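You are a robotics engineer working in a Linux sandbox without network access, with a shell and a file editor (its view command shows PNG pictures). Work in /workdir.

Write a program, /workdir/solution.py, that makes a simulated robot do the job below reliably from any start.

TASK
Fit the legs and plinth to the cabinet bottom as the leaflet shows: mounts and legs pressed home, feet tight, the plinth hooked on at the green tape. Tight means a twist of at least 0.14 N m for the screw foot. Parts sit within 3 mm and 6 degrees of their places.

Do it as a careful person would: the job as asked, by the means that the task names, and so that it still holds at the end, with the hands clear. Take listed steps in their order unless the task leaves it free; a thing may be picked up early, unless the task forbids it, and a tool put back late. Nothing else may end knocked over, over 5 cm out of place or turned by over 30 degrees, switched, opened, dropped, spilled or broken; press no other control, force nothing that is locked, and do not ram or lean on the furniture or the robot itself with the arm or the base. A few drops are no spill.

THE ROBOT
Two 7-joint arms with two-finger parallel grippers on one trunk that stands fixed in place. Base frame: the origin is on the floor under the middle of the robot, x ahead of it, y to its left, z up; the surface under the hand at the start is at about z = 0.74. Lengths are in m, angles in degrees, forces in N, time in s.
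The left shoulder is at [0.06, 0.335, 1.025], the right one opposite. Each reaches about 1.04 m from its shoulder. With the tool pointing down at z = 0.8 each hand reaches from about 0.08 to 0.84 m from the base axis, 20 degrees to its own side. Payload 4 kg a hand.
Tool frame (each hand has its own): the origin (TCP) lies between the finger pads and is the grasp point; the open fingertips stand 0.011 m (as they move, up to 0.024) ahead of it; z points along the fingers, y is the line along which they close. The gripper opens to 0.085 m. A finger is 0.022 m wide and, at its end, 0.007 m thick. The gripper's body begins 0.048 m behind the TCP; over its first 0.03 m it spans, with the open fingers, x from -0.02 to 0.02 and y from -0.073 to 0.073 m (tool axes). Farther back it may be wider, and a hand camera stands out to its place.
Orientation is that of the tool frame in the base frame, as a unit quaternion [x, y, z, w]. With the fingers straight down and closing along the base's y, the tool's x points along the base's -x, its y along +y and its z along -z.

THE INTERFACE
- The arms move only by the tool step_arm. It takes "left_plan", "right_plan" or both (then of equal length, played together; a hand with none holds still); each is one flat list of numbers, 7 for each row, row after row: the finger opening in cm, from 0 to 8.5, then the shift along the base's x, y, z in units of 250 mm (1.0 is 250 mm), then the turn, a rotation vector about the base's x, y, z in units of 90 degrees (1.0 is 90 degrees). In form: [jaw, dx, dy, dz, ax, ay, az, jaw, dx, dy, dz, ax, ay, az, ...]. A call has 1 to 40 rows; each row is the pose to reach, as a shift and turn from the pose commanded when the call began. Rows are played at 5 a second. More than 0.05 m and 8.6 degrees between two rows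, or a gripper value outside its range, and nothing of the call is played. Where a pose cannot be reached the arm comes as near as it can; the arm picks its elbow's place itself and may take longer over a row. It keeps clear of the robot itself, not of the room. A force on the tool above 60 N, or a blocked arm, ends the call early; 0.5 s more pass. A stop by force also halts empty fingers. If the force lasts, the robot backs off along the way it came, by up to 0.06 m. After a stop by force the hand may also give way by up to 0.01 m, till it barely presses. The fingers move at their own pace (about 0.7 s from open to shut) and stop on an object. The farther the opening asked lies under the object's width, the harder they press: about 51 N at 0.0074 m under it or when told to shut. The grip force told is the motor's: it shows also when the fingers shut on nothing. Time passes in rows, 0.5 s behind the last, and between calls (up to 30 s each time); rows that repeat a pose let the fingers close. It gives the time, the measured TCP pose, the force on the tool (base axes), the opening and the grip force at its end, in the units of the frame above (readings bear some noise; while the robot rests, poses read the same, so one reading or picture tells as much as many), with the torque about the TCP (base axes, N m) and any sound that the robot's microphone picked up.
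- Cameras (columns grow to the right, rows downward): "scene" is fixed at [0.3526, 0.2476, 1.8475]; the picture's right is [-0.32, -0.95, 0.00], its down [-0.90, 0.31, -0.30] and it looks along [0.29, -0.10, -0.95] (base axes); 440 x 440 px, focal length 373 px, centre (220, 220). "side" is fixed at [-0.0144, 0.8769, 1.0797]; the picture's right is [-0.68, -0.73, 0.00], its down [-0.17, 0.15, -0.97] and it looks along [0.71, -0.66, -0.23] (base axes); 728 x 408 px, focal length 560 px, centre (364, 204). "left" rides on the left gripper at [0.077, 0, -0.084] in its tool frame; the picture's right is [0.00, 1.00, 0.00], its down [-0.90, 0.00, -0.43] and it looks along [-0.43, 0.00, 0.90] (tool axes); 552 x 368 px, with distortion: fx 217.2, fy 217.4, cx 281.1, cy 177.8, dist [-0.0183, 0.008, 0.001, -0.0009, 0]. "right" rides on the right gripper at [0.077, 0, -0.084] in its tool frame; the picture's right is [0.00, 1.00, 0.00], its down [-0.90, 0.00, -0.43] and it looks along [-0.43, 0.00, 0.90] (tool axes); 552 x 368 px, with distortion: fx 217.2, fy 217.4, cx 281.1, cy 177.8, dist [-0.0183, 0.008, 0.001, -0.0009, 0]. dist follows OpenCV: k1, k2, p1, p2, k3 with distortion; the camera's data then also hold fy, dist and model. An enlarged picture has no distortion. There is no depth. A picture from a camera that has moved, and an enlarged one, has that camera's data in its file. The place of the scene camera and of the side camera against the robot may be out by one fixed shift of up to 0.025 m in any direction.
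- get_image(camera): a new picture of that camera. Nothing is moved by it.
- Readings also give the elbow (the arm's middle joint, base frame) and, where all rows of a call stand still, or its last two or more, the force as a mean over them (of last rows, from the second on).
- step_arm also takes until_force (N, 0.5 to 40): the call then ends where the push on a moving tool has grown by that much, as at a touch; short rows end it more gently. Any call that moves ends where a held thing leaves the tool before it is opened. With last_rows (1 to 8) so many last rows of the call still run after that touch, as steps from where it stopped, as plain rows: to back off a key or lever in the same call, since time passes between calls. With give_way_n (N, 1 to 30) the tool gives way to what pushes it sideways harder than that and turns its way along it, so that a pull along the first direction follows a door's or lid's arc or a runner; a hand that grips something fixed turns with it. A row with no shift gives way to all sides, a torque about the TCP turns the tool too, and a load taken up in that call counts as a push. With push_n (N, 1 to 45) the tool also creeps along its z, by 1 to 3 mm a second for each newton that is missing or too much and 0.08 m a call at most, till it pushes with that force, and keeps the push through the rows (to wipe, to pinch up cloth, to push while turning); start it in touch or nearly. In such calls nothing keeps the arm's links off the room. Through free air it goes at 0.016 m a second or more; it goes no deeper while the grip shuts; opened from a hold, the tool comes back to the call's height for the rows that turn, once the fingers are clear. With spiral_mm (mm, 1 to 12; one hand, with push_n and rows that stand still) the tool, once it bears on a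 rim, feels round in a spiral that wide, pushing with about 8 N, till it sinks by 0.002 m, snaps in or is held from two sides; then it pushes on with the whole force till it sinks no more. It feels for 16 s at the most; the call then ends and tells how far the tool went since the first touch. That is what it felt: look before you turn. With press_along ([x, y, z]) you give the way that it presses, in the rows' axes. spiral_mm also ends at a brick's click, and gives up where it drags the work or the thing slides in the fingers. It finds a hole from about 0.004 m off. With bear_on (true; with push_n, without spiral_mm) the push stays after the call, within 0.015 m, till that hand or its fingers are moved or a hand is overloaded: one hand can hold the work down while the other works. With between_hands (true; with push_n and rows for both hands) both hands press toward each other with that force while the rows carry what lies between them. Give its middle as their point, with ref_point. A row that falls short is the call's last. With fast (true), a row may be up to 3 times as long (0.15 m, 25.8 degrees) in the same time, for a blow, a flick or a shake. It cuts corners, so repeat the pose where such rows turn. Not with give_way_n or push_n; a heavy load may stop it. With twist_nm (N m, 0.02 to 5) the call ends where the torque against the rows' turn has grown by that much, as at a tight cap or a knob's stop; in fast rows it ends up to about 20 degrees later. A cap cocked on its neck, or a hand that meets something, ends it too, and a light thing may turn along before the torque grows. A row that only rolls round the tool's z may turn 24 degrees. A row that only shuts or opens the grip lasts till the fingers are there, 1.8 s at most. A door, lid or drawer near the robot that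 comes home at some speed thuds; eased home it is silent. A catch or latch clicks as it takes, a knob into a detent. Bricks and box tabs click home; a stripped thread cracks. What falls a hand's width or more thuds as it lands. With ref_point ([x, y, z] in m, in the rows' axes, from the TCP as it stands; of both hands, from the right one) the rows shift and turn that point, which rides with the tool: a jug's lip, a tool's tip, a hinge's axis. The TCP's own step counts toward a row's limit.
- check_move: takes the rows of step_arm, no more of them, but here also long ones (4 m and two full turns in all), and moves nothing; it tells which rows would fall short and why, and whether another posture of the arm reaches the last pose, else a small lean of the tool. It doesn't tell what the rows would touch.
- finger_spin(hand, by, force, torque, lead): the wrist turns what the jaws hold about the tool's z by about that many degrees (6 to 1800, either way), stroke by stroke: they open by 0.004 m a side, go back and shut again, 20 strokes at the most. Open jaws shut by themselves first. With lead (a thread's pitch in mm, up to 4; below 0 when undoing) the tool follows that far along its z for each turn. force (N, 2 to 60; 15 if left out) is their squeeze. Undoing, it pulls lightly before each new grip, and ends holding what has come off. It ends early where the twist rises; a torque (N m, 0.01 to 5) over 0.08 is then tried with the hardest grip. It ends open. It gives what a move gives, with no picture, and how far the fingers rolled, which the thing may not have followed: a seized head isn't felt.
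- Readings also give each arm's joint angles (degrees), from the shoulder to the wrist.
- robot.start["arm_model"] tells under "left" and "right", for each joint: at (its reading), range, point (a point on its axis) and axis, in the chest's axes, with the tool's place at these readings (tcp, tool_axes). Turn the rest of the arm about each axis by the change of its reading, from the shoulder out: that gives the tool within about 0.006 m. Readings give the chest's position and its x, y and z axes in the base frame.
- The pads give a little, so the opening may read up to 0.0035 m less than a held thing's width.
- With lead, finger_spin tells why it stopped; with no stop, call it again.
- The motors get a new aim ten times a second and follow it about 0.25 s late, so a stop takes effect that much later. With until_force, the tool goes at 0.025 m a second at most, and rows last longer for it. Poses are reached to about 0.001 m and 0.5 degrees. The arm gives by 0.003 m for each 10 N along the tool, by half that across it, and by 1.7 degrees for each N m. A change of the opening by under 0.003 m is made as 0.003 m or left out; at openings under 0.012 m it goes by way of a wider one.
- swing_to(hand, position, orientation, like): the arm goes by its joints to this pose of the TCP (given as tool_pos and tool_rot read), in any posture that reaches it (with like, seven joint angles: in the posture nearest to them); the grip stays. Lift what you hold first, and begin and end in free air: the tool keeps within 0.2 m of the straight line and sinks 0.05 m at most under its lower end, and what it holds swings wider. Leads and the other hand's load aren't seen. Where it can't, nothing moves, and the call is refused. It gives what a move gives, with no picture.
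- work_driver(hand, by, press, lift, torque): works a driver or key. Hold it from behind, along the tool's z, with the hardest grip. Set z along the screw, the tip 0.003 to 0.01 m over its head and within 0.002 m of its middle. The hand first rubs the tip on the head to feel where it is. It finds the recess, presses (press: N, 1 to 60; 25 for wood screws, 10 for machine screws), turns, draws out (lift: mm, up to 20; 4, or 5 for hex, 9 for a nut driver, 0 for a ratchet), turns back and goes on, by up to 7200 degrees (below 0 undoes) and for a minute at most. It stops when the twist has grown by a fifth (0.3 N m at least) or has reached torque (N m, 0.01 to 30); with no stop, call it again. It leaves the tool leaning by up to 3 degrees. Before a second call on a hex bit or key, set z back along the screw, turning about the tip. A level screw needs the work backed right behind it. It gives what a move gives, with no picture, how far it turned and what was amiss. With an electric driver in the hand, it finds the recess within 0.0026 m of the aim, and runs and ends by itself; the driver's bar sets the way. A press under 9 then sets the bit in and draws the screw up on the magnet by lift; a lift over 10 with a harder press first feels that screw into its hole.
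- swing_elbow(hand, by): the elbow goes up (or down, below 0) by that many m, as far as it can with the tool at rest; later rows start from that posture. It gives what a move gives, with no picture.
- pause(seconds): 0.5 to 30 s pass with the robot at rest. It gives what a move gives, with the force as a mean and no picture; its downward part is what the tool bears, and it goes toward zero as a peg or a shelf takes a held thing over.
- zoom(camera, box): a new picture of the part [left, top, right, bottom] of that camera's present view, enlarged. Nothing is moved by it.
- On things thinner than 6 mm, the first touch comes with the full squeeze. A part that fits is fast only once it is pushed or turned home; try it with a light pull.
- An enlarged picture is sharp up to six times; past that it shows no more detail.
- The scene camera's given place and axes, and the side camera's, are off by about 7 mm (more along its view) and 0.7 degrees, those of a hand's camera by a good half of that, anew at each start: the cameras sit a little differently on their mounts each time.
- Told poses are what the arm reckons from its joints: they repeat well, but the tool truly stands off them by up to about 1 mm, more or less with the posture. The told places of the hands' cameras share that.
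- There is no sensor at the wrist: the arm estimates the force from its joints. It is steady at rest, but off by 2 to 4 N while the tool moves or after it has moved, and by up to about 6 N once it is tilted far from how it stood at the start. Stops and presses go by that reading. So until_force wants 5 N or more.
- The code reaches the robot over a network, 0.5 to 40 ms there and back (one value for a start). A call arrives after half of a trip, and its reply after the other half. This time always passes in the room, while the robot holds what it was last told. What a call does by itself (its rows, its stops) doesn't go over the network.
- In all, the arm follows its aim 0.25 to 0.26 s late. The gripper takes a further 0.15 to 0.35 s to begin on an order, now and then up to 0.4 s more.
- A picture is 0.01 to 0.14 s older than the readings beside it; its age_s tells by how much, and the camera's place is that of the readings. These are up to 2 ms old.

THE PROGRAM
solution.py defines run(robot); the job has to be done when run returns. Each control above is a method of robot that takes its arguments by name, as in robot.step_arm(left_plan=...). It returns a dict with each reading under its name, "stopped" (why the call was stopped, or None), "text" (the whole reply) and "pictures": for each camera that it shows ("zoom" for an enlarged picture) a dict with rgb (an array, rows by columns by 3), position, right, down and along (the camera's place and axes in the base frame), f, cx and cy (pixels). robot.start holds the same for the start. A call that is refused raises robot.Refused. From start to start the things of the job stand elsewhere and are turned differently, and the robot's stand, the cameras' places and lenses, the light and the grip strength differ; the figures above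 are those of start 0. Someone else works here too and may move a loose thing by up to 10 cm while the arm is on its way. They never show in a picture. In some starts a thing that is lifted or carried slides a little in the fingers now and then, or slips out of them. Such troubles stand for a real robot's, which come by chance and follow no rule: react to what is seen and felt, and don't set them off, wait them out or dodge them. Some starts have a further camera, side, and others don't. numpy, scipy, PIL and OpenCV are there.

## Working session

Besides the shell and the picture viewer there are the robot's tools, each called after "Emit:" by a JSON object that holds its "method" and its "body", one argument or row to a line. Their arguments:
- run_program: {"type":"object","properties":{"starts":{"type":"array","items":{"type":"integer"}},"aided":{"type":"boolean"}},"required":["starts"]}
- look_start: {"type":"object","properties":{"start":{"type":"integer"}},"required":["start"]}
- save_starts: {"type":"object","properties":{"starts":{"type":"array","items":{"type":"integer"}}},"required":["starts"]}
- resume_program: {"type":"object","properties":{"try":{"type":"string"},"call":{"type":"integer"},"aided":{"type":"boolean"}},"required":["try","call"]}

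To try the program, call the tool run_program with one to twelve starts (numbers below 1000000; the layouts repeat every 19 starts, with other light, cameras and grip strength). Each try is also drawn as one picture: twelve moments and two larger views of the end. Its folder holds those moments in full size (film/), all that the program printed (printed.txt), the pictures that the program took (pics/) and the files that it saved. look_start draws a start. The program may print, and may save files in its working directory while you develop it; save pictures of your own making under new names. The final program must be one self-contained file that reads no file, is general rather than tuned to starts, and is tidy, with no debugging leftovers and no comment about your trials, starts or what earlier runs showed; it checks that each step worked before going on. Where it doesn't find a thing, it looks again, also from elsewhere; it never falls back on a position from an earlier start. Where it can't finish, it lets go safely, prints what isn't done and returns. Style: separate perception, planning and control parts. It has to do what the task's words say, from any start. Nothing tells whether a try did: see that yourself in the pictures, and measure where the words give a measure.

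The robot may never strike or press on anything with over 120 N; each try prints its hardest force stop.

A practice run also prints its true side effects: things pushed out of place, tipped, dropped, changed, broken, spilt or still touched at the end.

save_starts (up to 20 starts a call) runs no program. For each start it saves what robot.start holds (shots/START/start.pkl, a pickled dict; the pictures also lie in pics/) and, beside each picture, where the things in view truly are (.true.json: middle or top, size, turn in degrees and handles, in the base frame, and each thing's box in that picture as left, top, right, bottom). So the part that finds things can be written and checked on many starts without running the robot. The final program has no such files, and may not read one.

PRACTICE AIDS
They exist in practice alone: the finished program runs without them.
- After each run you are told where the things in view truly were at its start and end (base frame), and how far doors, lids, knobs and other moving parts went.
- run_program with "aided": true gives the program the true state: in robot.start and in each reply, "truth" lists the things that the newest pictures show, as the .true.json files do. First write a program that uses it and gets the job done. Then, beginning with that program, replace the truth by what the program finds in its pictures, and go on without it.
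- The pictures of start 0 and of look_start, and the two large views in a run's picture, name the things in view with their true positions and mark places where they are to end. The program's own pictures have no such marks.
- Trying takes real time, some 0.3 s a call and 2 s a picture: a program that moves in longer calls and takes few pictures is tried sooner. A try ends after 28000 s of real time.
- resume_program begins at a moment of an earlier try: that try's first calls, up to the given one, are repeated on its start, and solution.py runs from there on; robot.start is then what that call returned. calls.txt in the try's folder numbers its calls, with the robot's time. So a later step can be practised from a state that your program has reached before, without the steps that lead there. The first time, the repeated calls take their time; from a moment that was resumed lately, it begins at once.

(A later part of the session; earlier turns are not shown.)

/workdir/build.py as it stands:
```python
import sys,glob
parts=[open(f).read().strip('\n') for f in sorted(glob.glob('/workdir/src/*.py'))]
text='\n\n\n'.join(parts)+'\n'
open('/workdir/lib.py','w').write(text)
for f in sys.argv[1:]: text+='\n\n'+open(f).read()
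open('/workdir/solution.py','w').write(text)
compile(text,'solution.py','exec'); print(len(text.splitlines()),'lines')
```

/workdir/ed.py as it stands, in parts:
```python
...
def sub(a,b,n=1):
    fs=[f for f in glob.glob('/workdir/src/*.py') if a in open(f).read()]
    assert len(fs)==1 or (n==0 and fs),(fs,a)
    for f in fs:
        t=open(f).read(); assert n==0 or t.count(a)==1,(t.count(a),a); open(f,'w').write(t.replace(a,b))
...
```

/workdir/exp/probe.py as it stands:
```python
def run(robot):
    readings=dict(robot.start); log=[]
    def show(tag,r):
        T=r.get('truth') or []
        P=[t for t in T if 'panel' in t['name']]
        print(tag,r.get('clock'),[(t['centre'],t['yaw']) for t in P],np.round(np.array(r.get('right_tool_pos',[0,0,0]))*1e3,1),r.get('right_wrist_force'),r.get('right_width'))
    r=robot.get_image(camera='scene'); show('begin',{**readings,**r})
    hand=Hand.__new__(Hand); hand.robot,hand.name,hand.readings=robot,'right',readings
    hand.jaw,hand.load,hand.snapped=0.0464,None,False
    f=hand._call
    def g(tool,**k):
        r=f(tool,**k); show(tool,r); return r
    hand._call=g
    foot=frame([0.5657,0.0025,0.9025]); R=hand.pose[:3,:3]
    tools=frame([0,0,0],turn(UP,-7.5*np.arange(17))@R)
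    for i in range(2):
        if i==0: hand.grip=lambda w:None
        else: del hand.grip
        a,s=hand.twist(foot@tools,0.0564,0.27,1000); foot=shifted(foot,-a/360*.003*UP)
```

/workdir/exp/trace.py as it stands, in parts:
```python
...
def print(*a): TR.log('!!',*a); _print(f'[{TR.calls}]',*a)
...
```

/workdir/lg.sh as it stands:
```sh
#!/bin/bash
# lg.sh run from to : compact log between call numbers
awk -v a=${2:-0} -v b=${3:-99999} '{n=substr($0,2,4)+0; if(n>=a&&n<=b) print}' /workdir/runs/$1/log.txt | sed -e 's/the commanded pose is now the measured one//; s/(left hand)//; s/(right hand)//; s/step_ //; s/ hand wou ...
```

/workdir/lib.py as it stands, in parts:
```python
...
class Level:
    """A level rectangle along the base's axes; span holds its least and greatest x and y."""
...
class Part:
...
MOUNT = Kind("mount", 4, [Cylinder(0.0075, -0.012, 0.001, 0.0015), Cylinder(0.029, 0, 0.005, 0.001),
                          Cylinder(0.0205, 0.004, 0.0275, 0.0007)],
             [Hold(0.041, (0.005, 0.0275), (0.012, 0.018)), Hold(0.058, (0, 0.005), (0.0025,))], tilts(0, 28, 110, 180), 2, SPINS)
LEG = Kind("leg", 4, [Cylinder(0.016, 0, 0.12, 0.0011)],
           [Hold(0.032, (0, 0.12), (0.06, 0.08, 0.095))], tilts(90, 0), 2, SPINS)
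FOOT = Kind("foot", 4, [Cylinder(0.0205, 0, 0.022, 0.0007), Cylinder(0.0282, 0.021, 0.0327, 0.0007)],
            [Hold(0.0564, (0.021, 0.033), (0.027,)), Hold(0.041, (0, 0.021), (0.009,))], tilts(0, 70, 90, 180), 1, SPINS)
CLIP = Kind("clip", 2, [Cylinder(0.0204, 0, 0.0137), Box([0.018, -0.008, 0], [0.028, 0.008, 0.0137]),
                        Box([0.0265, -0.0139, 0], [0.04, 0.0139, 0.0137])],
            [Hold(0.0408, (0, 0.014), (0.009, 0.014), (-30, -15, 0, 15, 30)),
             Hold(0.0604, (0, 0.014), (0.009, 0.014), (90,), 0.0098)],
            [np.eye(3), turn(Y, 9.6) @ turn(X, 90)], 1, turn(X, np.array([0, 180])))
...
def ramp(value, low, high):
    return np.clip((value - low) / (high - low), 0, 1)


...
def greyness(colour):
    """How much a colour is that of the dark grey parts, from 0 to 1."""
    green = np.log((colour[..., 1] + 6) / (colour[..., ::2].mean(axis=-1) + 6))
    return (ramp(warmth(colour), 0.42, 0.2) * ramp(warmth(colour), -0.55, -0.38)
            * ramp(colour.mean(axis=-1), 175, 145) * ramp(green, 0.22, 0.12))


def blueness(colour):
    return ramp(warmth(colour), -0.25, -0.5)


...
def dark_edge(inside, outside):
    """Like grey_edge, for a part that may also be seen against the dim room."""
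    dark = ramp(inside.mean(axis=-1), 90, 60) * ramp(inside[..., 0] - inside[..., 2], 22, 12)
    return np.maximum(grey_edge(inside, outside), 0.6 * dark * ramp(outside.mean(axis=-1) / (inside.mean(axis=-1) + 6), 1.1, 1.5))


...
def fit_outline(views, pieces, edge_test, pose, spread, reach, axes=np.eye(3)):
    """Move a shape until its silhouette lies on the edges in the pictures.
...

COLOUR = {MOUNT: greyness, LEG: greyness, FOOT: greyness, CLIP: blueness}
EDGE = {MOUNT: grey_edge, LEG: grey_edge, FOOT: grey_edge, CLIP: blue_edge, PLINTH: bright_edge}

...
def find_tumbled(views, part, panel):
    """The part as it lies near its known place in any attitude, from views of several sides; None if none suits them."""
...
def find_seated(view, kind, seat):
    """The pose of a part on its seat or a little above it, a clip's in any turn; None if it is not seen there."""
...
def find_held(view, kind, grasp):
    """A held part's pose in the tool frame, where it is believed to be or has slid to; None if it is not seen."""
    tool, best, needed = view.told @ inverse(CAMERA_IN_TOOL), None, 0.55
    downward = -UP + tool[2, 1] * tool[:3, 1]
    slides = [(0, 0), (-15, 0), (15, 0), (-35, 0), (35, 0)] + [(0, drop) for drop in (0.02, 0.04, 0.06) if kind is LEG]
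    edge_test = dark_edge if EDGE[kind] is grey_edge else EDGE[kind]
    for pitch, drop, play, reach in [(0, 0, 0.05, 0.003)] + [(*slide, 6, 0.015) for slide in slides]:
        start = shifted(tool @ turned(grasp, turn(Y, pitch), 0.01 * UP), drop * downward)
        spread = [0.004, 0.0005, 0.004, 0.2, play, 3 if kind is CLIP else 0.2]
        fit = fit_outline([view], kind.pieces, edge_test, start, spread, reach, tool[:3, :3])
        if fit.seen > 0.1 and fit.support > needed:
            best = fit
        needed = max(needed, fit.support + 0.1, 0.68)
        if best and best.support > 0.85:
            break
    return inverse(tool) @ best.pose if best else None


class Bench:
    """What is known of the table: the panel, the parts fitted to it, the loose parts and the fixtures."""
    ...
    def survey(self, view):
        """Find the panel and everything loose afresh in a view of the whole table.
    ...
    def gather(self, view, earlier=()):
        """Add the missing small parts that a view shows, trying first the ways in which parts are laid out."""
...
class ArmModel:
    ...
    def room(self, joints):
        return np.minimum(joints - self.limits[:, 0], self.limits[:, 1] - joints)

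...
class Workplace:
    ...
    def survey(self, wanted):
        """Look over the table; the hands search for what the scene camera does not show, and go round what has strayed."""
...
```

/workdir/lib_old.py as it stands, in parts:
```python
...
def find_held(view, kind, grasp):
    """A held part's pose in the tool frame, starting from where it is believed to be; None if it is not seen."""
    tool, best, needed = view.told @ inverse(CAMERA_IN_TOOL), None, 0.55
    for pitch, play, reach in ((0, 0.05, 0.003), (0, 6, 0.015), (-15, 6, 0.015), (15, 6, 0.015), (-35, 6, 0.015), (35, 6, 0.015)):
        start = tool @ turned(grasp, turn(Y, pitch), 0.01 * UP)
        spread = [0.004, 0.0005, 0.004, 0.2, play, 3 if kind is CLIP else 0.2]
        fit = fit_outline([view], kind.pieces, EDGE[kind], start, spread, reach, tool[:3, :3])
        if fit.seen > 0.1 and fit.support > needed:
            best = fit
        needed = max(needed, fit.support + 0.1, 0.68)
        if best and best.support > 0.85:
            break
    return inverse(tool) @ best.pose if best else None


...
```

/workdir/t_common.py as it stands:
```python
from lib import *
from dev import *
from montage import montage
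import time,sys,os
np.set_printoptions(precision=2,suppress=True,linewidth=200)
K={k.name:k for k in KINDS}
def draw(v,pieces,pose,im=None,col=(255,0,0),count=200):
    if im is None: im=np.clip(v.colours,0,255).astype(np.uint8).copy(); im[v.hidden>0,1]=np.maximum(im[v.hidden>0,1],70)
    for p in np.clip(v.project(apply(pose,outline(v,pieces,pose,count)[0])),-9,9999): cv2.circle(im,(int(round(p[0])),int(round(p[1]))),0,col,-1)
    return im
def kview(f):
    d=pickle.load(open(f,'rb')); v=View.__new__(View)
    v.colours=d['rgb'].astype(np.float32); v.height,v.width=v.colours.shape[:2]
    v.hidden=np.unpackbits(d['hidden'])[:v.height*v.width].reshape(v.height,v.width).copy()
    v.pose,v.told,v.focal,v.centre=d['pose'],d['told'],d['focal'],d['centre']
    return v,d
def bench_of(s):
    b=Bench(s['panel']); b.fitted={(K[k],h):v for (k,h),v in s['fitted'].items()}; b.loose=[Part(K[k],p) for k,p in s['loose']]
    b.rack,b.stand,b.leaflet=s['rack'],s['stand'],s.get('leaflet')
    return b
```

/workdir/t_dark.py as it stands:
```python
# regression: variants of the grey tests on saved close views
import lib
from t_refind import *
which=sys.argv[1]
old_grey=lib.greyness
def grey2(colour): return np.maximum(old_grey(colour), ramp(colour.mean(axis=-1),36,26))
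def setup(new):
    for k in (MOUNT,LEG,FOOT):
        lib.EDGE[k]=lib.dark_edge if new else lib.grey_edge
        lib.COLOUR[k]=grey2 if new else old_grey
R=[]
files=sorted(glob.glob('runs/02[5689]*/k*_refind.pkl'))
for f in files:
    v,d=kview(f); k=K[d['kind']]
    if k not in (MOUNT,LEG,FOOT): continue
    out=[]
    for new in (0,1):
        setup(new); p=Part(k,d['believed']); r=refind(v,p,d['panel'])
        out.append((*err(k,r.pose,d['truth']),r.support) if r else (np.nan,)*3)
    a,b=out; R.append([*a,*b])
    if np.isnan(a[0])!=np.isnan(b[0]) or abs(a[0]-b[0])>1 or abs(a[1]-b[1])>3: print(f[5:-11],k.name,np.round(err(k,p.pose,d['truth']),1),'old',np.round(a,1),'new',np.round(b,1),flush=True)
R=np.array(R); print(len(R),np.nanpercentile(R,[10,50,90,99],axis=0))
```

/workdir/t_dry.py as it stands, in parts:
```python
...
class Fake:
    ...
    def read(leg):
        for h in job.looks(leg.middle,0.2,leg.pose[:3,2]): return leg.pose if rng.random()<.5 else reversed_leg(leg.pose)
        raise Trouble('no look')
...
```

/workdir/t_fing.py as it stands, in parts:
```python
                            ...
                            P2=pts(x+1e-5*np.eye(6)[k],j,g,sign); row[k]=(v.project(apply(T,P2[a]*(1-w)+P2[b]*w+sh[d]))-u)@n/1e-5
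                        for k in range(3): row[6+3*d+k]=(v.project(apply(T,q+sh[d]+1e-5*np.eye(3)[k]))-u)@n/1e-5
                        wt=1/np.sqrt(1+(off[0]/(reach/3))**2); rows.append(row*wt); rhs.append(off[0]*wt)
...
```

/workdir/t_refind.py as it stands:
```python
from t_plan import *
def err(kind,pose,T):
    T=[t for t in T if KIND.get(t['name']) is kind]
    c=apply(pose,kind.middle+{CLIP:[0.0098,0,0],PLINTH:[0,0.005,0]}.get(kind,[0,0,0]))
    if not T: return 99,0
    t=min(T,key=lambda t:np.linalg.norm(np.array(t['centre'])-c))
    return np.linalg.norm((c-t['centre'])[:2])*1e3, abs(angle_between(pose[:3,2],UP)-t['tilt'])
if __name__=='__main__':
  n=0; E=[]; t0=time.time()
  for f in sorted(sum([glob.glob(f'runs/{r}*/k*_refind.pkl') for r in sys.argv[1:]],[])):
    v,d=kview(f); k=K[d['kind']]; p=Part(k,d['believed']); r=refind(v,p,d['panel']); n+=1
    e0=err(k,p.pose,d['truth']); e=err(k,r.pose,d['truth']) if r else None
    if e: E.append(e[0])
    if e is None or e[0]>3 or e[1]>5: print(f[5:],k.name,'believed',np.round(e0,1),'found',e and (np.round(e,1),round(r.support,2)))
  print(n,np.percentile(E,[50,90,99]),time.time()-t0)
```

```bash
cd /workdir && cat /tmp/dark.txt; python3 - <<'E'
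s=open('exp/probe.py').read()
s=s.replace("hand.jaw,hand.load,hand.snapped=0.0464","hand.jaw,hand.load,hand.snapped=0.0724").replace("0.0025,0.9025","0.0025,0.9065").replace("""        if i==0: hand.grip=lambda w:None
        else: del hand.grip
""","").replace("range(2)","range(3)")
open('exp/probe.py','w').write(s)
E
python3 build.py exp/probe.py
```

```text
025_start65/k0502 mount [0.2 1.9] old [nan nan nan] new [2.1 1.9 0.8]
025_start65/k0529 mount [0.1 1.6] old [nan nan nan] new [3.1 1.6 0.8]
025_start65/k0556 mount [0.2 1.6] old [nan nan nan] new [1.8 1.6 0.8]
025_start65/k0583 mount [0.1 2. ] old [nan nan nan] new [3.4 2.  0.8]
025_start65/k0610 mount [0.2 1.6] old [nan nan nan] new [2.5 1.6 0.8]
025_start65/k0637 mount [0.3 1.5] old [nan nan nan] new [1.1 1.5 0.8]
025_start65/k0789 mount [0.6 1. ] old [nan nan nan] new [3.2 1.  0.8]
025_start65/k0816 mount [0.1 2.1] old [nan nan nan] new [2.4 2.1 0.8]
025_start65/k0900 mount [0.6 1. ] old [nan nan nan] new [3.1 1.  0.8]
025_start65/k0927 mount [0.3 1.7] old [nan nan nan] new [2.1 1.7 0.8]
025_start65/k0954 mount [0.2 1.9] old [nan nan nan] new [2.  1.9 0.8]
025_start65/k1038 mount [0.7 1. ] old [nan nan nan] new [2.2 1.  0.9]
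025_start65/k1065 mount [0.2 2.1] old [nan nan nan] new [2.5 2.1 0.8]
025_start65/k1092 mount [0.3 2. ] old [nan nan nan] new [1.9 2.  0.8]
025_start65/k1119 mount [0.2 1.7] old [nan nan nan] new [2.3 1.7 0.8]
025_start65/k1146 mount [0.1 1.3] old [nan nan nan] new [2.8 1.3 0.8]
025_start65/k1173 mount [0.2 1.8] old [nan nan nan] new [1.2 1.8 0.8]
025_start65/k1200 mount [0.2 1.7] old [nan nan nan] new [2.1 1.7 0.8]
025_start65/k1287 mount [0.5 1. ] old [nan nan nan] new [1.7 1.  0.8]
025_start65/k1314 mount [0.2 1.6] old [nan nan nan] new [1.4 1.6 0.8]
025_start65/k1341 mount [0.3 1.8] old [nan nan nan] new [1.7 1.8 0.8]
025_start65/k1368 mount [0.1 1.8] old [nan nan nan] new [2.5 1.8 0.8]
025_start65/k1452 mount [0.5 1. ] old [nan nan nan] new [1.6 1.  0.8]
025_start65/k1536 mount [0.6 1. ] old [nan nan nan] new [1.5 1.  0.9]
025_start65/k1620 mount [0.6 1. ] old [nan nan nan] new [1.4 1.  0.8]
025_start65/k1647 mount [0.1 1.7] old [nan nan nan] new [3.5 1.7 0.8]
025_start65/k1731 mount [0.5 1. ] old [nan nan nan] new [1.1 1.  0.9]
028_start62/k0265 mount [0.4 0.3] old [4.7 0.3 0.9] new [2.4 0.3 0.9]
028_start74/k1014 foot [0.3 2. ] old [20.  18.   0.9] new [2.8 2.  0.9]
028_start78/k0547 foot [11. 19.] old [ 0.9 19.   0.9] new [1.7 1.  1.1]
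029_start81/k0867 foot [0.9 0.5] old [nan nan nan] new [0.4 0.5 1.2]
029_start81/k0896 foot [1.1 0.5] old [nan nan nan] new [0.6 0.5 1.2]
029_start81/k0925 foot [0.9 0.7] old [nan nan nan] new [0.6 0.7 1.2]
029_start81/k0954 foot [1.  0.2] old [nan nan nan] new [0.4 0.2 1.2]
029_start81/k0983 foot [1.1 0.7] old [nan nan nan] new [0.5 0.7 1.2]
029_start81/k1012 foot [1. 2.] old [nan nan nan] new [0.4 0.  1.1]
029_start81/k1040 foot [1.  1.1] old [nan nan nan] new [1.2 1.1 1.1]
029_start81/k1076 foot [1.2 0.8] old [nan nan nan] new [0.6 0.8 1.2]
029_start81/k1105 foot [1.1 1.4] old [nan nan nan] new [1.  1.4 1.2]
029_start81/k1134 foot [0.8 0.4] old [nan nan nan] new [0.3 0.4 1.2]
029_start81/k1163 foot [1.  1.5] old [nan nan nan] new [0.6 0.  1.2]
029_start81/k1192 foot [1.1 0.8] old [nan nan nan] new [0.9 0.8 1.2]
029_start81/k1221 foot [0.9 1.2] old [nan nan nan] new [0.9 0.  1.2]
029_start81/k1250 foot [0.9 1.4] old [nan nan nan] new [0.6 0.  1.2]
029_start81/k1286 foot [0.8 0.5] old [nan nan nan] new [0.4 0.5 1.2]
029_start81/k1315 foot [1. 1.] old [nan nan nan] new [0.9 1.  1.2]
029_start81/k1344 foot [1.  0.2] old [nan nan nan] new [0.4 0.2 1.2]
029_start81/k1373 foot [1.  1.6] old [nan nan nan] new [0.1 0.  1.2]
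029_start81/k1402 foot [0.9 0.9] old [nan nan nan] new [0.8 0.9 1.2]
029_start81/k1431 foot [1.1 0.7] old [nan nan nan] new [0.7 0.7 1.2]
029_start81/k1460 foot [1.2 0.8] old [nan nan nan] new [0.6 0.8 1.2]
029_start81/k1496 foot [0.8 0.2] old [nan nan nan] new [0.4 0.2 1.2]
029_start81/k1525 foot [1.  0.6] old [nan nan nan] new [0.7 0.6 1.2]
029_start81/k1554 foot [0.9 0.9] old [nan nan nan] new [0.5 0.9 1.2]
029_start81/k1583 foot [0.9 0.7] old [nan nan nan] new [0.5 0.7 1.2]
029_start81/k1612 foot [0.9 1.5] old [nan nan nan] new [0.5 0.  1.2]
029_start81/k1641 foot [1.  0.5] old [nan nan nan] new [0.2 0.5 1.2]
029_start81/k1670 foot [1.  1.6] old [nan nan nan] new [0.5 0.  1.2]
029_start81/k1705 foot [1.1 0.8] old [nan nan nan] new [0.7 0.8 1.2]
029_start81/k1734 foot [1.  1.6] old [nan nan nan] new [0.1 1.6 1.2]
029_start81/k1763 foot [1.  1.3] old [nan nan nan] new [0.4 0.  1.2]
029_start81/k1792 foot [1.1 0.7] old [nan nan nan] new [0.3 0.7 1.2]
029_start81/k1821 foot [1.  1.7] old [nan nan nan] new [0.4 0.  1.2]
029_start81/k1850 foot [1.  0.8] old [nan nan nan] new [0.3 0.8 1.2]
029_start81/k1879 foot [1.1 1.1] old [nan nan nan] new [0.4 1.1 1.2]
029_start81/k1915 foot [1.  0.2] old [nan nan nan] new [0.6 0.2 1.2]
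029_start81/k1944 foot [0.9 1.7] old [nan nan nan] new [0.6 0.  1.2]
029_start81/k1972 foot [0.9 1.5] old [nan nan nan] new [0.4 1.5 1.1]
029_start81/k2001 foot [1. 3.] old [nan nan nan] new [0.1 0.  1.2]
029_start81/k2029 foot [0.9 0.5] old [nan nan nan] new [0.5 0.5 1.2]
029_start81/k2058 foot [0.9 0.4] old [nan nan nan] new [0.5 0.4 1.2]
029_start81/k2087 foot [0.8 0.3] old [nan nan nan] new [0.4 0.3 1.2]
029_start81/k2123 foot [1.1 0.3] old [nan nan nan] new [0.2 0.3 1.2]
029_start81/k2152 foot [0.9 0.7] old [nan nan nan] new [0.3 0.7 1.2]
029_start81/k2181 foot [0.9 0.2] old [nan nan nan] new [0.4 0.2 1.2]
029_start81/k2210 foot [1.2 0.7] old [nan nan nan] new [0.7 0.7 1.2]
029_start81/k2239 foot [0.8 1.8] old [nan nan nan] new [0.5 0.  1.2]
029_start81/k2267 foot [0.7 0.8] old [nan nan nan] new [0.6 0.8 1.2]
029_start81/k2296 foot [1.  0.6] old [nan nan nan] new [0.5 0.6 1.2]
978 [[0.27 0.   1.02 0.27 0.   1.03]
 [0.74 0.   1.16 0.73 0.   1.16]
 [1.49 0.35 1.2  1.57 0.6  1.2 ]
 [5.95 9.   1.23 5.77 3.81 1.23]]
2238 lines
```

Emit:
{"method": "resume_program", "body": {
  "try": "029_start88",
  "call": 694,
  "aided": true
}}

```text
start 88: the program ran to its end; ended at 1106 s after 14 calls; force stops 0; side effects: none; picture: runs/032_start88/film.png
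truly, at the start (base frame, m): cabinet bottom panel middle [0.654, 0.154, 0.749], turned -92.0 degrees; plinth clip middle [0.462, -0.026, 0.747], turned -55.0 degrees; plinth clip middle [0.652, -0.157, 0.747], turned 175.0 degrees; plinth board middle [0.641, -0.298, 0.808], turned -84.0 degrees; leg mount middle [0.489, 0.438, 0.76], turned 104.0 degrees; cabinet leg middle [0.449, 0.523, 0.756], turned 47.0 degrees; screw foot middle [0.509, -0.121, 0.756], turned -109.0 degrees; leg mount middle [0.61, 0.508, 0.76], turned 6.0 degrees; cabinet leg middle [0.566, 0.615, 0.756], turned 30.0 degrees; screw foot middle [0.543, -0.207, 0.756], turned -81.0 degrees; leg mount middle [0.713, 0.424, 0.764], turned -91.0 degrees; cabinet leg middle [0.669, 0.633, 0.756], turned 78.0 degrees; screw foot middle [0.729, -0.134, 0.756], turned -87.0 degrees; leg mount middle [0.799, 0.423, 0.764], turned -91.0 degrees; cabinet leg middle [0.846, 0.563, 0.756], turned 163.0 degrees; screw foot middle [0.824, -0.213, 0.756], turned 26.0 degrees
truly, at the end (base frame, m): cabinet bottom panel middle [0.655, 0.154, 0.749], turned -92.0 degrees; plinth clip middle [0.565, -0.008, 0.793], turned -93.0 degrees; plinth clip middle [0.737, -0.012, 0.793], turned -80.0 degrees; plinth board middle [0.641, -0.298, 0.808], turned -84.0 degrees; leg mount middle [0.745, 0.307, 0.766], turned -167.0 degrees; cabinet leg middle [0.745, 0.307, 0.823], turned 103.0 degrees; screw foot middle [0.745, 0.307, 0.88], turned -66.0 degrees; leg mount middle [0.735, -0.003, 0.766], turned -40.0 degrees; cabinet leg middle [0.565, 0.002, 0.823], turned -71.0 degrees; screw foot middle [0.565, 0.002, 0.886], turned 157.0 degrees; leg mount middle [0.565, 0.002, 0.766], turned -138.0 degrees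; cabinet leg middle [0.575, 0.312, 0.823], turned 85.0 degrees; screw foot middle [0.735, -0.003, 0.88], turned -75.0 degrees; leg mount middle [0.575, 0.312, 0.766], turned 177.0 degrees; cabinet leg middle [0.735, -0.003, 0.823], turned 104.0 degrees; screw foot middle [0.824, -0.213, 0.756], turned 26.0 degrees
begin 1073.3 [([0.655, 0.154, 0.749], -92.0)] [565.9   1.9 905.4] [0.3, -0.1, -0.3] 0.073
step_arm 1075.2 [([0.655, 0.154, 0.749], -92.0)] [565.8   1.7 906.4] [-0.4, 0.4, -1.0] 0.0547
step_arm 1079.3 [([0.655, 0.154, 0.749], -92.0)] [565.1   2.9 905.5] [-2.1, -2.6, -0.3] 0.0547
step_arm 1080.4 [([0.655, 0.154, 0.749], -92.0)] [565.7   3.1 905.3] [-1.6, -0.3, -1.9] 0.0723
step_arm 1084.2 [([0.655, 0.154, 0.749], -92.0)] [566.    2.1 905.4] [-0.3, -0.2, -0.4] 0.0723
step_arm 1084.9 [([0.655, 0.154, 0.749], -92.0)] [565.4   2.4 905.3] [-0.8, -0.6, 0.0] 0.0723
step_arm 1086.6 [([0.655, 0.154, 0.749], -92.0)] [565.6   2.6 905.8] [-0.8, -0.4, 0.4] 0.0557
step_arm 1090.4 [([0.655, 0.154, 0.749], -92.0)] [565.5   2.5 904.8] [-0.5, -0.4, 1.9] 0.0557
step_arm 1091.5 [([0.655, 0.154, 0.749], -92.0)] [565.4   2.4 904.3] [0.4, -0.6, -1.5] 0.073
step_arm 1095.2 [([0.655, 0.154, 0.749], -92.0)] [565.6   2.5 904.9] [-0.6, -0.1, -0.5] 0.073
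step_arm 1097.1 [([0.655, 0.154, 0.749], -92.0)] [565.6   2.5 905.1] [-0.9, -0.6, 2.0] 0.0557
step_arm 1101.2 [([0.655, 0.154, 0.749], -92.0)] [565.7   2.5 903.8] [-0.1, -1.3, 2.8] 0.0557
step_arm 1102.3 [([0.655, 0.154, 0.749], -92.0)] [566.    2.6 902.5] [-0.7, 0.1, -1.7] 0.073
step_arm 1106.2 [([0.655, 0.154, 0.749], -92.0)] [566.    2.4 903.8] [-1.0, -0.2, -1.3] 0.073
```

```bash
cd /workdir; python3 -c "
from PIL import Image
im=Image.open('runs/029_start87/film.png'); print(im.size)
im.convert('RGB').resize((im.size[0]*1400//im.size[0], im.size[1]*1400//im.size[0])).save('view/a.jpg',quality=85)"
```

```text
(1280, 1000)
```

View /workdir/view/a.jpg

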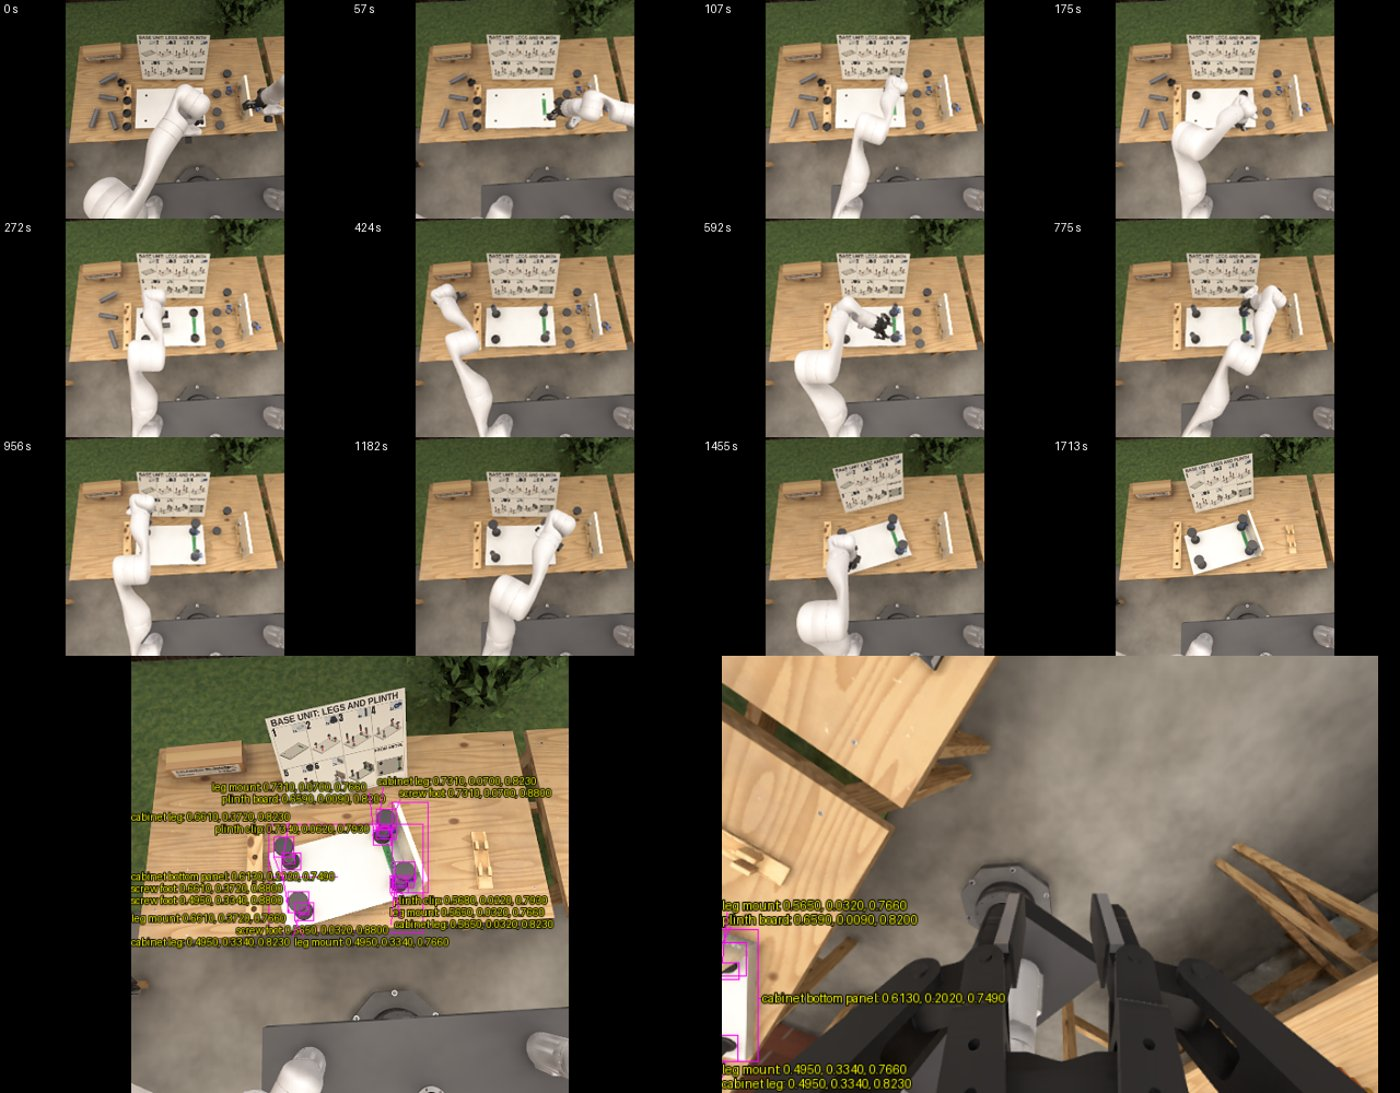

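```bash
cd /workdir && ls runs/018_start1 | grep -E "^v02[6-9]|joints"; awk '$1>=270 && $1<=285' runs/018_start1/joints.txt 2>/dev/null | sed -e 's/  */ /g' -e 's/step_arm //' -e 's/[a-z]* joints allow.*0\]//' | cut -c1-220; sed -n '272,286p' runs/018_start1/calls.txt; W=200 ./lg.sh 018_start1 240 283;  W=200 ./lg.sh 023_start49 560 630; W=200 ./lg.sh 026_start69 800 884
```

```text
v0262_refind.jpg
v0263_seam.jpg
v0264_seam.jpg
v0268_refind.jpg
v0276_held.jpg
v0284_refind.jpg
v0288_refind.jpg
v0289_seam.jpg
v0290_seam.jpg
v0294_refind.jpg
272 430.8 s step_arm
273 430.9 s check_move
274 434.6 s step_arm
275 436.2 s step_arm
276 436.2 s zoom
277 437.4 s step_arm
278 439.8 s step_arm
279 440.9 s step_arm
280 442.6 s step_arm
281 443.9 s step_arm
282 444.0 s check_move
283 446.4 s step_arm
284 446.5 s zoom
285 447.8 s step_arm
286 447.8 s check_move
[ 242 383.9] held leg shift [-0.2 -0.5 1.2] turn [ 0. -0. -0.] err [ 0.9 -1.5 0.1] tilt 0.3/0 yaw 67.2/145.0 | before err [ 0.6 -0.4 0.8] tilt 0.2/0 yaw 74.0/145.0
[ 243 383.9] sight 3 True [0.7 0.4 0. ] panel err [0. 0.5 0.5] yaw -3.92/-4.0
[ 246 390.2] l {'push_n': 45} [756. 463.7 830.9] F [-18.4, -4.5, 44.8] M [-0.3, 0.26, 0.52] w 0.0316 | | heard: snap 
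[ 250 396.1] === leg 0 attempt 0
[ 258 406.2] survey panel err [0. 0.4 0.5] yaw -3.82/-4.0 loose p c c f f f f l l missing [0, 0, 0, 0, 0] leaflet True rack True
[ 262 414.6] refind leg sup 1.12 moved [ 0.3 0.5 -0.6] err [-0. -0.3 -0.1] tilt 90.0/90 yaw 94.6/95.0
[ 263 414.6] seam 15.1 err [-0. -0.3 -0.1] tilt 90.0/90 yaw 94.6/95.0
[ 264 414.6] seam 0.6 err [-0. -0.3 -0.1] tilt 90.0/90 yaw -85.4/95.0
[ 264 414.6] plan leg [519. 803.7 755.9] L cost 3.1 lean 0 w 0.032 final False cpu 4.1
[ 268 424.0] refind leg sup 1.19 moved [-0.3 -0.1 -0.6] err [-0.4 -0.5 -0.7] tilt 90.0/90 yaw 94.5/95.0
[ 276 436.2] held leg shift [-0.1 -0.7 0.3] turn [0. 0. 0.2] err [-0.4 -0.9 -0.4] tilt 90.2/90 yaw 179.8/-110.0 | before err [-0.3 -1.6 -0.1] tilt 90.2/90 yaw -180.0/-110.0
[ 280 442.6] plan leg [670. 368.2 774.5] L cost 1.0 lean 45 w 0.032 final True cpu 0.6
[ 563 901.7] sight 3 True [-0.1 0.5 -0. ] panel err [ 0.4 -0.4 -0.1] yaw -2.11/-2.0
[ 599 1003.7] twisted 99.8 of 121 False true 99 total 1056 z 0.88
[ 603 1011.9] l {'twist_nm': 0.27} [708.5 367.2 899. ] F [-3.2, -2.2, -0.5] M [0.29, -0.49, 0.0] w 0.0553 | in row 3 : the torque grew by the amount asked; | 
[ 603 1011.9] twisted 6.3 of 22 True true 7 total 1063 z 0.88
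[ 607 1016.5] l {'twist_nm': 0.27} [708.6 367.1 899. ] F [-2.0, -0.1, 0.2] M [0.04, -0.35, -0.01] w 0.0556 | in row 3 : the torque grew by the amount asked; | 
[ 607 1016.5] twisted 2.9 of 15 True true 2 total 1065 z 0.88
[ 611 1021.1] l {'twist_nm': 0.27} [709.2 367.8 898.1] F [-1.5, -0.8, 0.6] M [0.24, -0.37, 0.24] w 0.0556 | in row 2 : the torque grew by the amount asked; | 
[ 611 1021.1] twisted 0.5 of 12 True true 1 total 1066 z 0.88
[ 615 1025.9] l {'twist_nm': 0.27} [708.9 366.8 898. ] F [-0.8, -0.7, -0.8] M [0.15, -0.15, 0.06] w 0.0556 | in row 2 : the torque grew by the amount asked; | 
[ 615 1025.9] twisted 0.3 of 12 True true 0 total 1066 z 0.88
[ 617 1028.9] === foot 0 attempt 0
[ 625 1034.7] survey panel err [-0.2 -0.3 -0.1] yaw 7.89/8.0 loose p f f missing [0, 0, 0, 0, 0] leaflet True rack True
[ 625 1034.7] plan foot [692.9 -94.2 756.2] R cost 0.0 lean 0 w 0.0564 final True cpu 0.4
[ 630 1044.8] refind foot sup 1.16 moved [ 0.2 -0.8 0.4] err [ 0.2 -0. 0.6] tilt 0.0/0 yaw 1.0/-87.0
[ 807 1351.4] sight 2 True [0.3 0.6 0. ] panel err [1.2 0.8 0.1] yaw -1.66/-2.0
[ 846 1466.4] twisted 100.0 of 120 False true 100 total 1054 z 0.88 
[ 848 1470.9] l {'twist_nm': 0.27} [578.4 311.1 898.3] F [-2.5, 2.2, -0.8] M [-0.31, -0.33, -0.08] w 0.0552 | in row 6 : the torque grew by the amount asked; | 
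[ 850 1473.3] twisted 11.9 of 20 True true 12 total 1066 z 0.88 
[ 852 1477.1] l {'twist_nm': 0.27} [578.4 311. 898.3] F [-0.8, 0.6, -1.6] M [-0.15, -0.1, -0.01] w 0.0556 | in row 5 : the torque grew by the amount asked; | 
[ 854 1479.5] twisted 9.6 of 8 True true 9 total 1075 z 0.88 
[ 856 1482.3] l {'twist_nm': 0.27} [578.3 311.5 898.5] F [0.4, 0.9, -1.8] M [-0.09, 0.04, -0.13] w 0.0552 | in row 3 : the torque grew by the amount asked; | 
[ 858 1484.2] twisted 1.5 of 0 True true 2 total 1077 z 0.88 
[ 860 1486.9] l {'twist_nm': 0.27} [578.5 311.7 898.8] F [-1.4, 0.0, -3.1] M [0.1, -0.33, -0.18] w 0.0556 | in row 2 : the torque grew by the amount asked; | 
[ 862 1488.8] twisted 1.1 of 0 True true 1 total 1078 z 0.88 
[ 864 1491.9] l {'twist_nm': 0.27} [578.5 311.6 898.7] F [-1.0, -0.3, -0.6] M [0.12, -0.2, 0.11] w 0.0556 | in row 3 : the torque grew by the amount asked; | 
[ 866 1493.8] twisted 2.5 of 0 True true 2 total 1080 z 0.88 
[ 868 1496.5] l {'twist_nm': 0.27} [579.3 311.3 898.8] F [2.4, 1.1, -2.4] M [0.03, 0.01, 0.08] w 0.0556 | in row 2 : the torque grew by the amount asked; | 
[ 870 1498.4] twisted 0.4 of 0 True true -1 total 1079 z 0.88 
[ 871 1500.1] === plinth 0 attempt 0
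[ 879 1507.9] survey panel err [-0.1 0.9 0.1] yaw -11.24/-11.0 loose p missing [0, 0, 0, 0, 0] leaflet True rack True
[ 884 1517.2] sight 1 True [-0.2 -0.5 -0. ] panel err [-0.3 0.4 0.1] yaw -11.24/-11.0
```

```bash
cd /workdir && cat t_find.py; cat ed.py; cat dev.py | head -30; cat t_held.py | head -20
```

```text
from t_common import *
import time,sys
O=pickle.load(open('O.pkl','rb'))
ims=[]
NAME={'mount':'leg mount','leg':'cabinet leg','foot':'screw foot','clip':'plinth clip','plinth':'plinth board'}
def report(parts,truth):
    out=[]
    used=set()
    for p in parts:
        c=p.middle+(p.pose[:3,1]*0.005 if p.kind is PLINTH else 0)+(p.pose[:3,0]*0.01 if p.kind is CLIP else 0)
        T=[(i,t) for i,t in enumerate(truth) if 'panel' not in t['name']]
        i,t=min(T,key=lambda t:np.linalg.norm(np.array(t[1]['centre'])-c)); used.add(i)
        d=np.linalg.norm(np.array(t['centre'])-c)*1e3; tilt=angle_between(p.pose[:3,2],UP)
        bad=NAME[p.kind.name]!=t['name'] or d>8 or abs(tilt-t['tilt'])>5
        out.append(f"{'!!' if bad else ''}{p.kind.name}:{d:.0f}"+(f"(s{p.support:.2f} t{tilt:.0f}/{t['tilt']} {t['name']} {c})" if bad else ''))
    out+=['MISSING %s %s'%(t['name'],t['centre']) for i,t in enumerate(truth) if i not in used and 'panel' not in t['name']]
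    return ' '.join(out)
if __name__=='__main__':
  for k,o in enumerate(O):
    t0=time.time()
    v=View(stitch(o['scene'],2),o['corr']['scene'],o['bal']['scene']); P=o['panel']
    area=table_mask(v,P)
    signs=find_signs(v,area,P,0.15)
    pl=find_plinth(v,area,P); parts=[pl] if pl else []; t1=time.time()
    if pl: v.hide([BOARD.vertices],pl.pose,0)
    parts+=find_parts(v,area,[(CLIP,r) for r in CLIP.laid_out],P); t2=time.time()
    v.hidden|=1-cv2.erode(area,disc(2))
    parts+=find_parts(v,area,[(K,r) for K in (MOUNT,LEG,FOOT) for r in K.laid_out],P); t3=time.time()
    rack=find_rack(v,[p for p in parts if p.kind is MOUNT]); signs+=find_signs(v,area,P,0)
    print(k,report(parts,o['truth']),'rack',rack is not None,len(signs),np.diff([t0,t1,t2,t3,time.time()]))
    v.hidden[:]=0
    im=np.clip(v.colours,0,255).astype(np.uint8); im[area==0]//=2
    for p in parts: draw(v,p.kind.pieces,p.pose,im,{MOUNT:(255,0,0),LEG:(0,255,0),FOOT:(0,255,255)}.get(p.kind,(255,0,255)))
    if rack is not None: draw(v,[RACK.vertices],rack,im,(255,255,0),400)
    for b in signs: draw(v,[b.vertices[b.vertices[:,2]<0.75]],np.eye(4),im,(255,0,0),800)
    ims.append(im[100:720])
  montage(ims,'view/a.png',3,0.7)
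import glob
def sub(a,b,n=1):
    fs=[f for f in glob.glob('/workdir/src/*.py') if a in open(f).read()]
    assert len(fs)==1 or (n==0 and fs),(fs,a)
    for f in fs:
        t=open(f).read(); assert n==0 or t.count(a)==1,(t.count(a),a); open(f,'w').write(t.replace(a,b))
def between(a,b,new):
    fs=[f for f in glob.glob('/workdir/src/*.py') if a in open(f).read()]; assert len(fs)==1,(fs,a)
    t=open(fs[0]).read(); assert t.count(a)==1,a; i=t.index(a); j=t.index(b,i+1) if b else len(t)
    open(fs[0],'w').write(t[:i]+new+t[j:])
import json,glob,pickle,numpy as np,cv2
from PIL import Image
def loadpic(f):
    f=f.replace('.png','').replace('.json','')
    d=json.load(open(f+'.json')); d={k:(np.array(v) if isinstance(v,list) else v) for k,v in d.items()}
    d['rgb']=np.array(Image.open(f+'.png').convert('RGB')); return d
def truth(s):
    T={}
    for f in glob.glob(f'/workdir/shots/{s}/pics/*.true.json'):
        for t in json.load(open(f))['things']: T[(t['name'],tuple(t['centre']))]=t
    return list(T.values())
def start(s): return pickle.load(open(f'/workdir/shots/{s}/start.pkl','rb'))
def onplane(p,u,v,z):
    d=p['along']+p['right']*(u-p['cx'])/p['f']+p['down']*(v-p['cy'])/p['f']
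    return p['position']+d*(z-p['position'][2])/d[2]
from t_refind import *
import lib_old
def both(name,kn,v,*a):
    return globals()[name](v,K[kn],*a), getattr(lib_old,name)(v,{k.name:k for k in lib_old.KINDS}[kn],*a)
E=[]
for f in sorted(sum([glob.glob(f'runs/{r}*/k*_held.pkl') for r in sys.argv[1:]],[])):
    v,d=kview(f); k=K[d['kind']]; tool=v.told@inverse(CAMERA_IN_TOOL)
    rs=both('find_held',k.name,v,d['believed'])
    e=[err(k,tool@r,d['truth']) if r is not None else (np.nan,np.nan) for r in (*rs,d['believed'])]; E.append(np.ravel(e))
    if not (e[0][0]<2.5 and e[0][1]<2): print(f[5:],k.name,np.round(e,1).ravel())
print(len(E),np.nanpercentile(E,[50,90,99],axis=0),np.isnan(E).sum(0))
```

```bash
cd /workdir && python3 build.py >/dev/null && cp lib.py lib_old.py && cat > e.py <<'E'
from ed import *
sub('''def blueness(colour):''','''def darkness(colour):
    """Like greyness, for a part whose shaded sides may take on the tint of the table."""
    return np.maximum(greyness(colour), ramp(colour.mean(axis=-1), 36, 26))


def blueness(colour):''')
sub('''"""Like grey_edge, for a part that may also be seen against the dim room."""''','''"""Like grey_edge, for a part that may also be in the shade or be seen against the dim room."""''')
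sub('''COLOUR = {MOUNT: greyness, LEG: greyness, FOOT: greyness, CLIP: blueness}
EDGE = {MOUNT: grey_edge, LEG: grey_edge, FOOT: grey_edge, CLIP''','''COLOUR = {MOUNT: darkness, LEG: darkness, FOOT: darkness, CLIP: blueness}
EDGE = {MOUNT: dark_edge, LEG: dark_edge, FOOT: dark_edge, CLIP''')
sub('''    edge_test = dark_edge if EDGE[kind] is grey_edge else EDGE[kind]
''','')
sub('''fit_outline([view], kind.pieces, edge_test, start, spread, reach, tool[:3, :3])''','''fit_outline([view], kind.pieces, EDGE[kind], start, spread, reach, tool[:3, :3])''')
E
python3 e.py && python3 build.py && cat > t_reg.py <<'E'
# old vs new library on saved views: t_reg.py what runglob...
import lib,lib_old
from t_refind import *
what=sys.argv[1]; files=sorted(sum([glob.glob(f'runs/{r}*/k*_{what}.pkl') for r in sys.argv[2:]],[]))
def kinds(L): return {k.name:k for k in L.KINDS}
def bench(L,s):
    K=kinds(L); b=L.Bench(s['panel']); b.fitted={(K[k],h):v for (k,h),v in s['fitted'].items()}; b.loose=[L.Part(K[k],p) for k,p in s['loose']]
    b.rack,b.stand,b.leaflet,b.doubts=s['rack'],s['stand'],s.get('leaflet'),list(s.get('doubts',[])); return b
def errs(parts,T): return [(p.kind.name[0],*np.round(err(K[p.kind.name],p.pose,T),0)) for p in parts]
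tot=np.zeros((2,3)); E=[[],[]]
for f in files:
    out=[]
    for i,L in enumerate((lib_old,lib)):
        v,d=kview(f)
        if what in('survey','search'):
            b=bench(L,d['state']); n=len(b.loose)
            if what=='survey':
                b.loose=[]; b.survey(v); e=errs([p for p in b.loose if p.kind.name!='plinth'],d['truth'])
            else:
                b.table=L.Level(d['table'],b.panel[2,3]-.018); b.gather(v); e=errs(b.loose[n:],d['truth'])
            bad=[x for x in e if x[1]>8 or x[2]>25]; E[i]+=[x[1] for x in e if x not in bad]
            out.append((len(e)-len(bad),len(bad),[tuple(map(str,x)) for x in bad])); tot[i]+=[len(e)-len(bad),len(bad),0]
        elif what=='seated':
            p=L.find_seated(v,kinds(L)[d['kind']],d['believed']); out.append((d['kind'],None if p is None else round((p[2,3]-d['believed'][2,3])*500),0))
        elif what=='tumbled0':
            vs=[kview(g)[0] for g in sorted(glob.glob(f.replace('tumbled0','tumbled?')))]
            r=L.find_tumbled(vs,L.Part(kinds(L)[d['kind']],d['believed']),d['panel']) if d['kind']!='clip' else None
            e=err(K[d['kind']],r.pose,d['truth']) if r else None; ok=bool(e and e[0]<3 and e[1]<8); tot[i]+=[ok,bool(e) and not ok,e is None]
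            if ok: E[i].append(e[0])
            out.append((ok,e is None,d['kind'],e and np.round(e,1).tolist()))
    if out[0][:2]!=out[1][:2]: print(f[5:-4],'old',out[0],'new',out[1],flush=True)
print(what,len(files),tot.tolist(),[np.round(np.mean(e),2) for e in E if e])
E
export OMP_NUM_THREADS=1 OPENBLAS_NUM_THREADS=1
(timeout 560 python3 t_reg.py survey 029 028 > /tmp/r1.txt 2>&1 &) ; (timeout 560 python3 t_reg.py seated 029 028 026 025 > /tmp/r2.txt 2>&1; timeout 400 python3 t_reg.py tumbled0 028 > /tmp/r3.txt 2>&1) ; sleep 20; cut -c1-220 /tmp/r1.txt /tmp/r2.txt /tmp/r3.txt
```

```text
2223 lines
seated 224 [[0.0, 0.0, 0.0], [0.0, 0.0, 0.0]] []
028_start62/k0192_tumbled0 old (False, True, 'mount', None) new (True, False, 'mount', [0.8, 0.3])
tumbled0 72 [[62.0, 0.0, 10.0], [63.0, 0.0, 9.0]] [np.float64(0.63), np.float64(0.63)]
```

```bash
cd /workdir && export OMP_NUM_THREADS=1 OPENBLAS_NUM_THREADS=1; sleep 200; cat /tmp/r1.txt | cut -c1-220; ls runs/02[89]*/k*_survey.pkl | wc -l; ls runs/028*/k*_search.pkl | wc -l; pgrep -fa t_reg
```

```text
171
514
```

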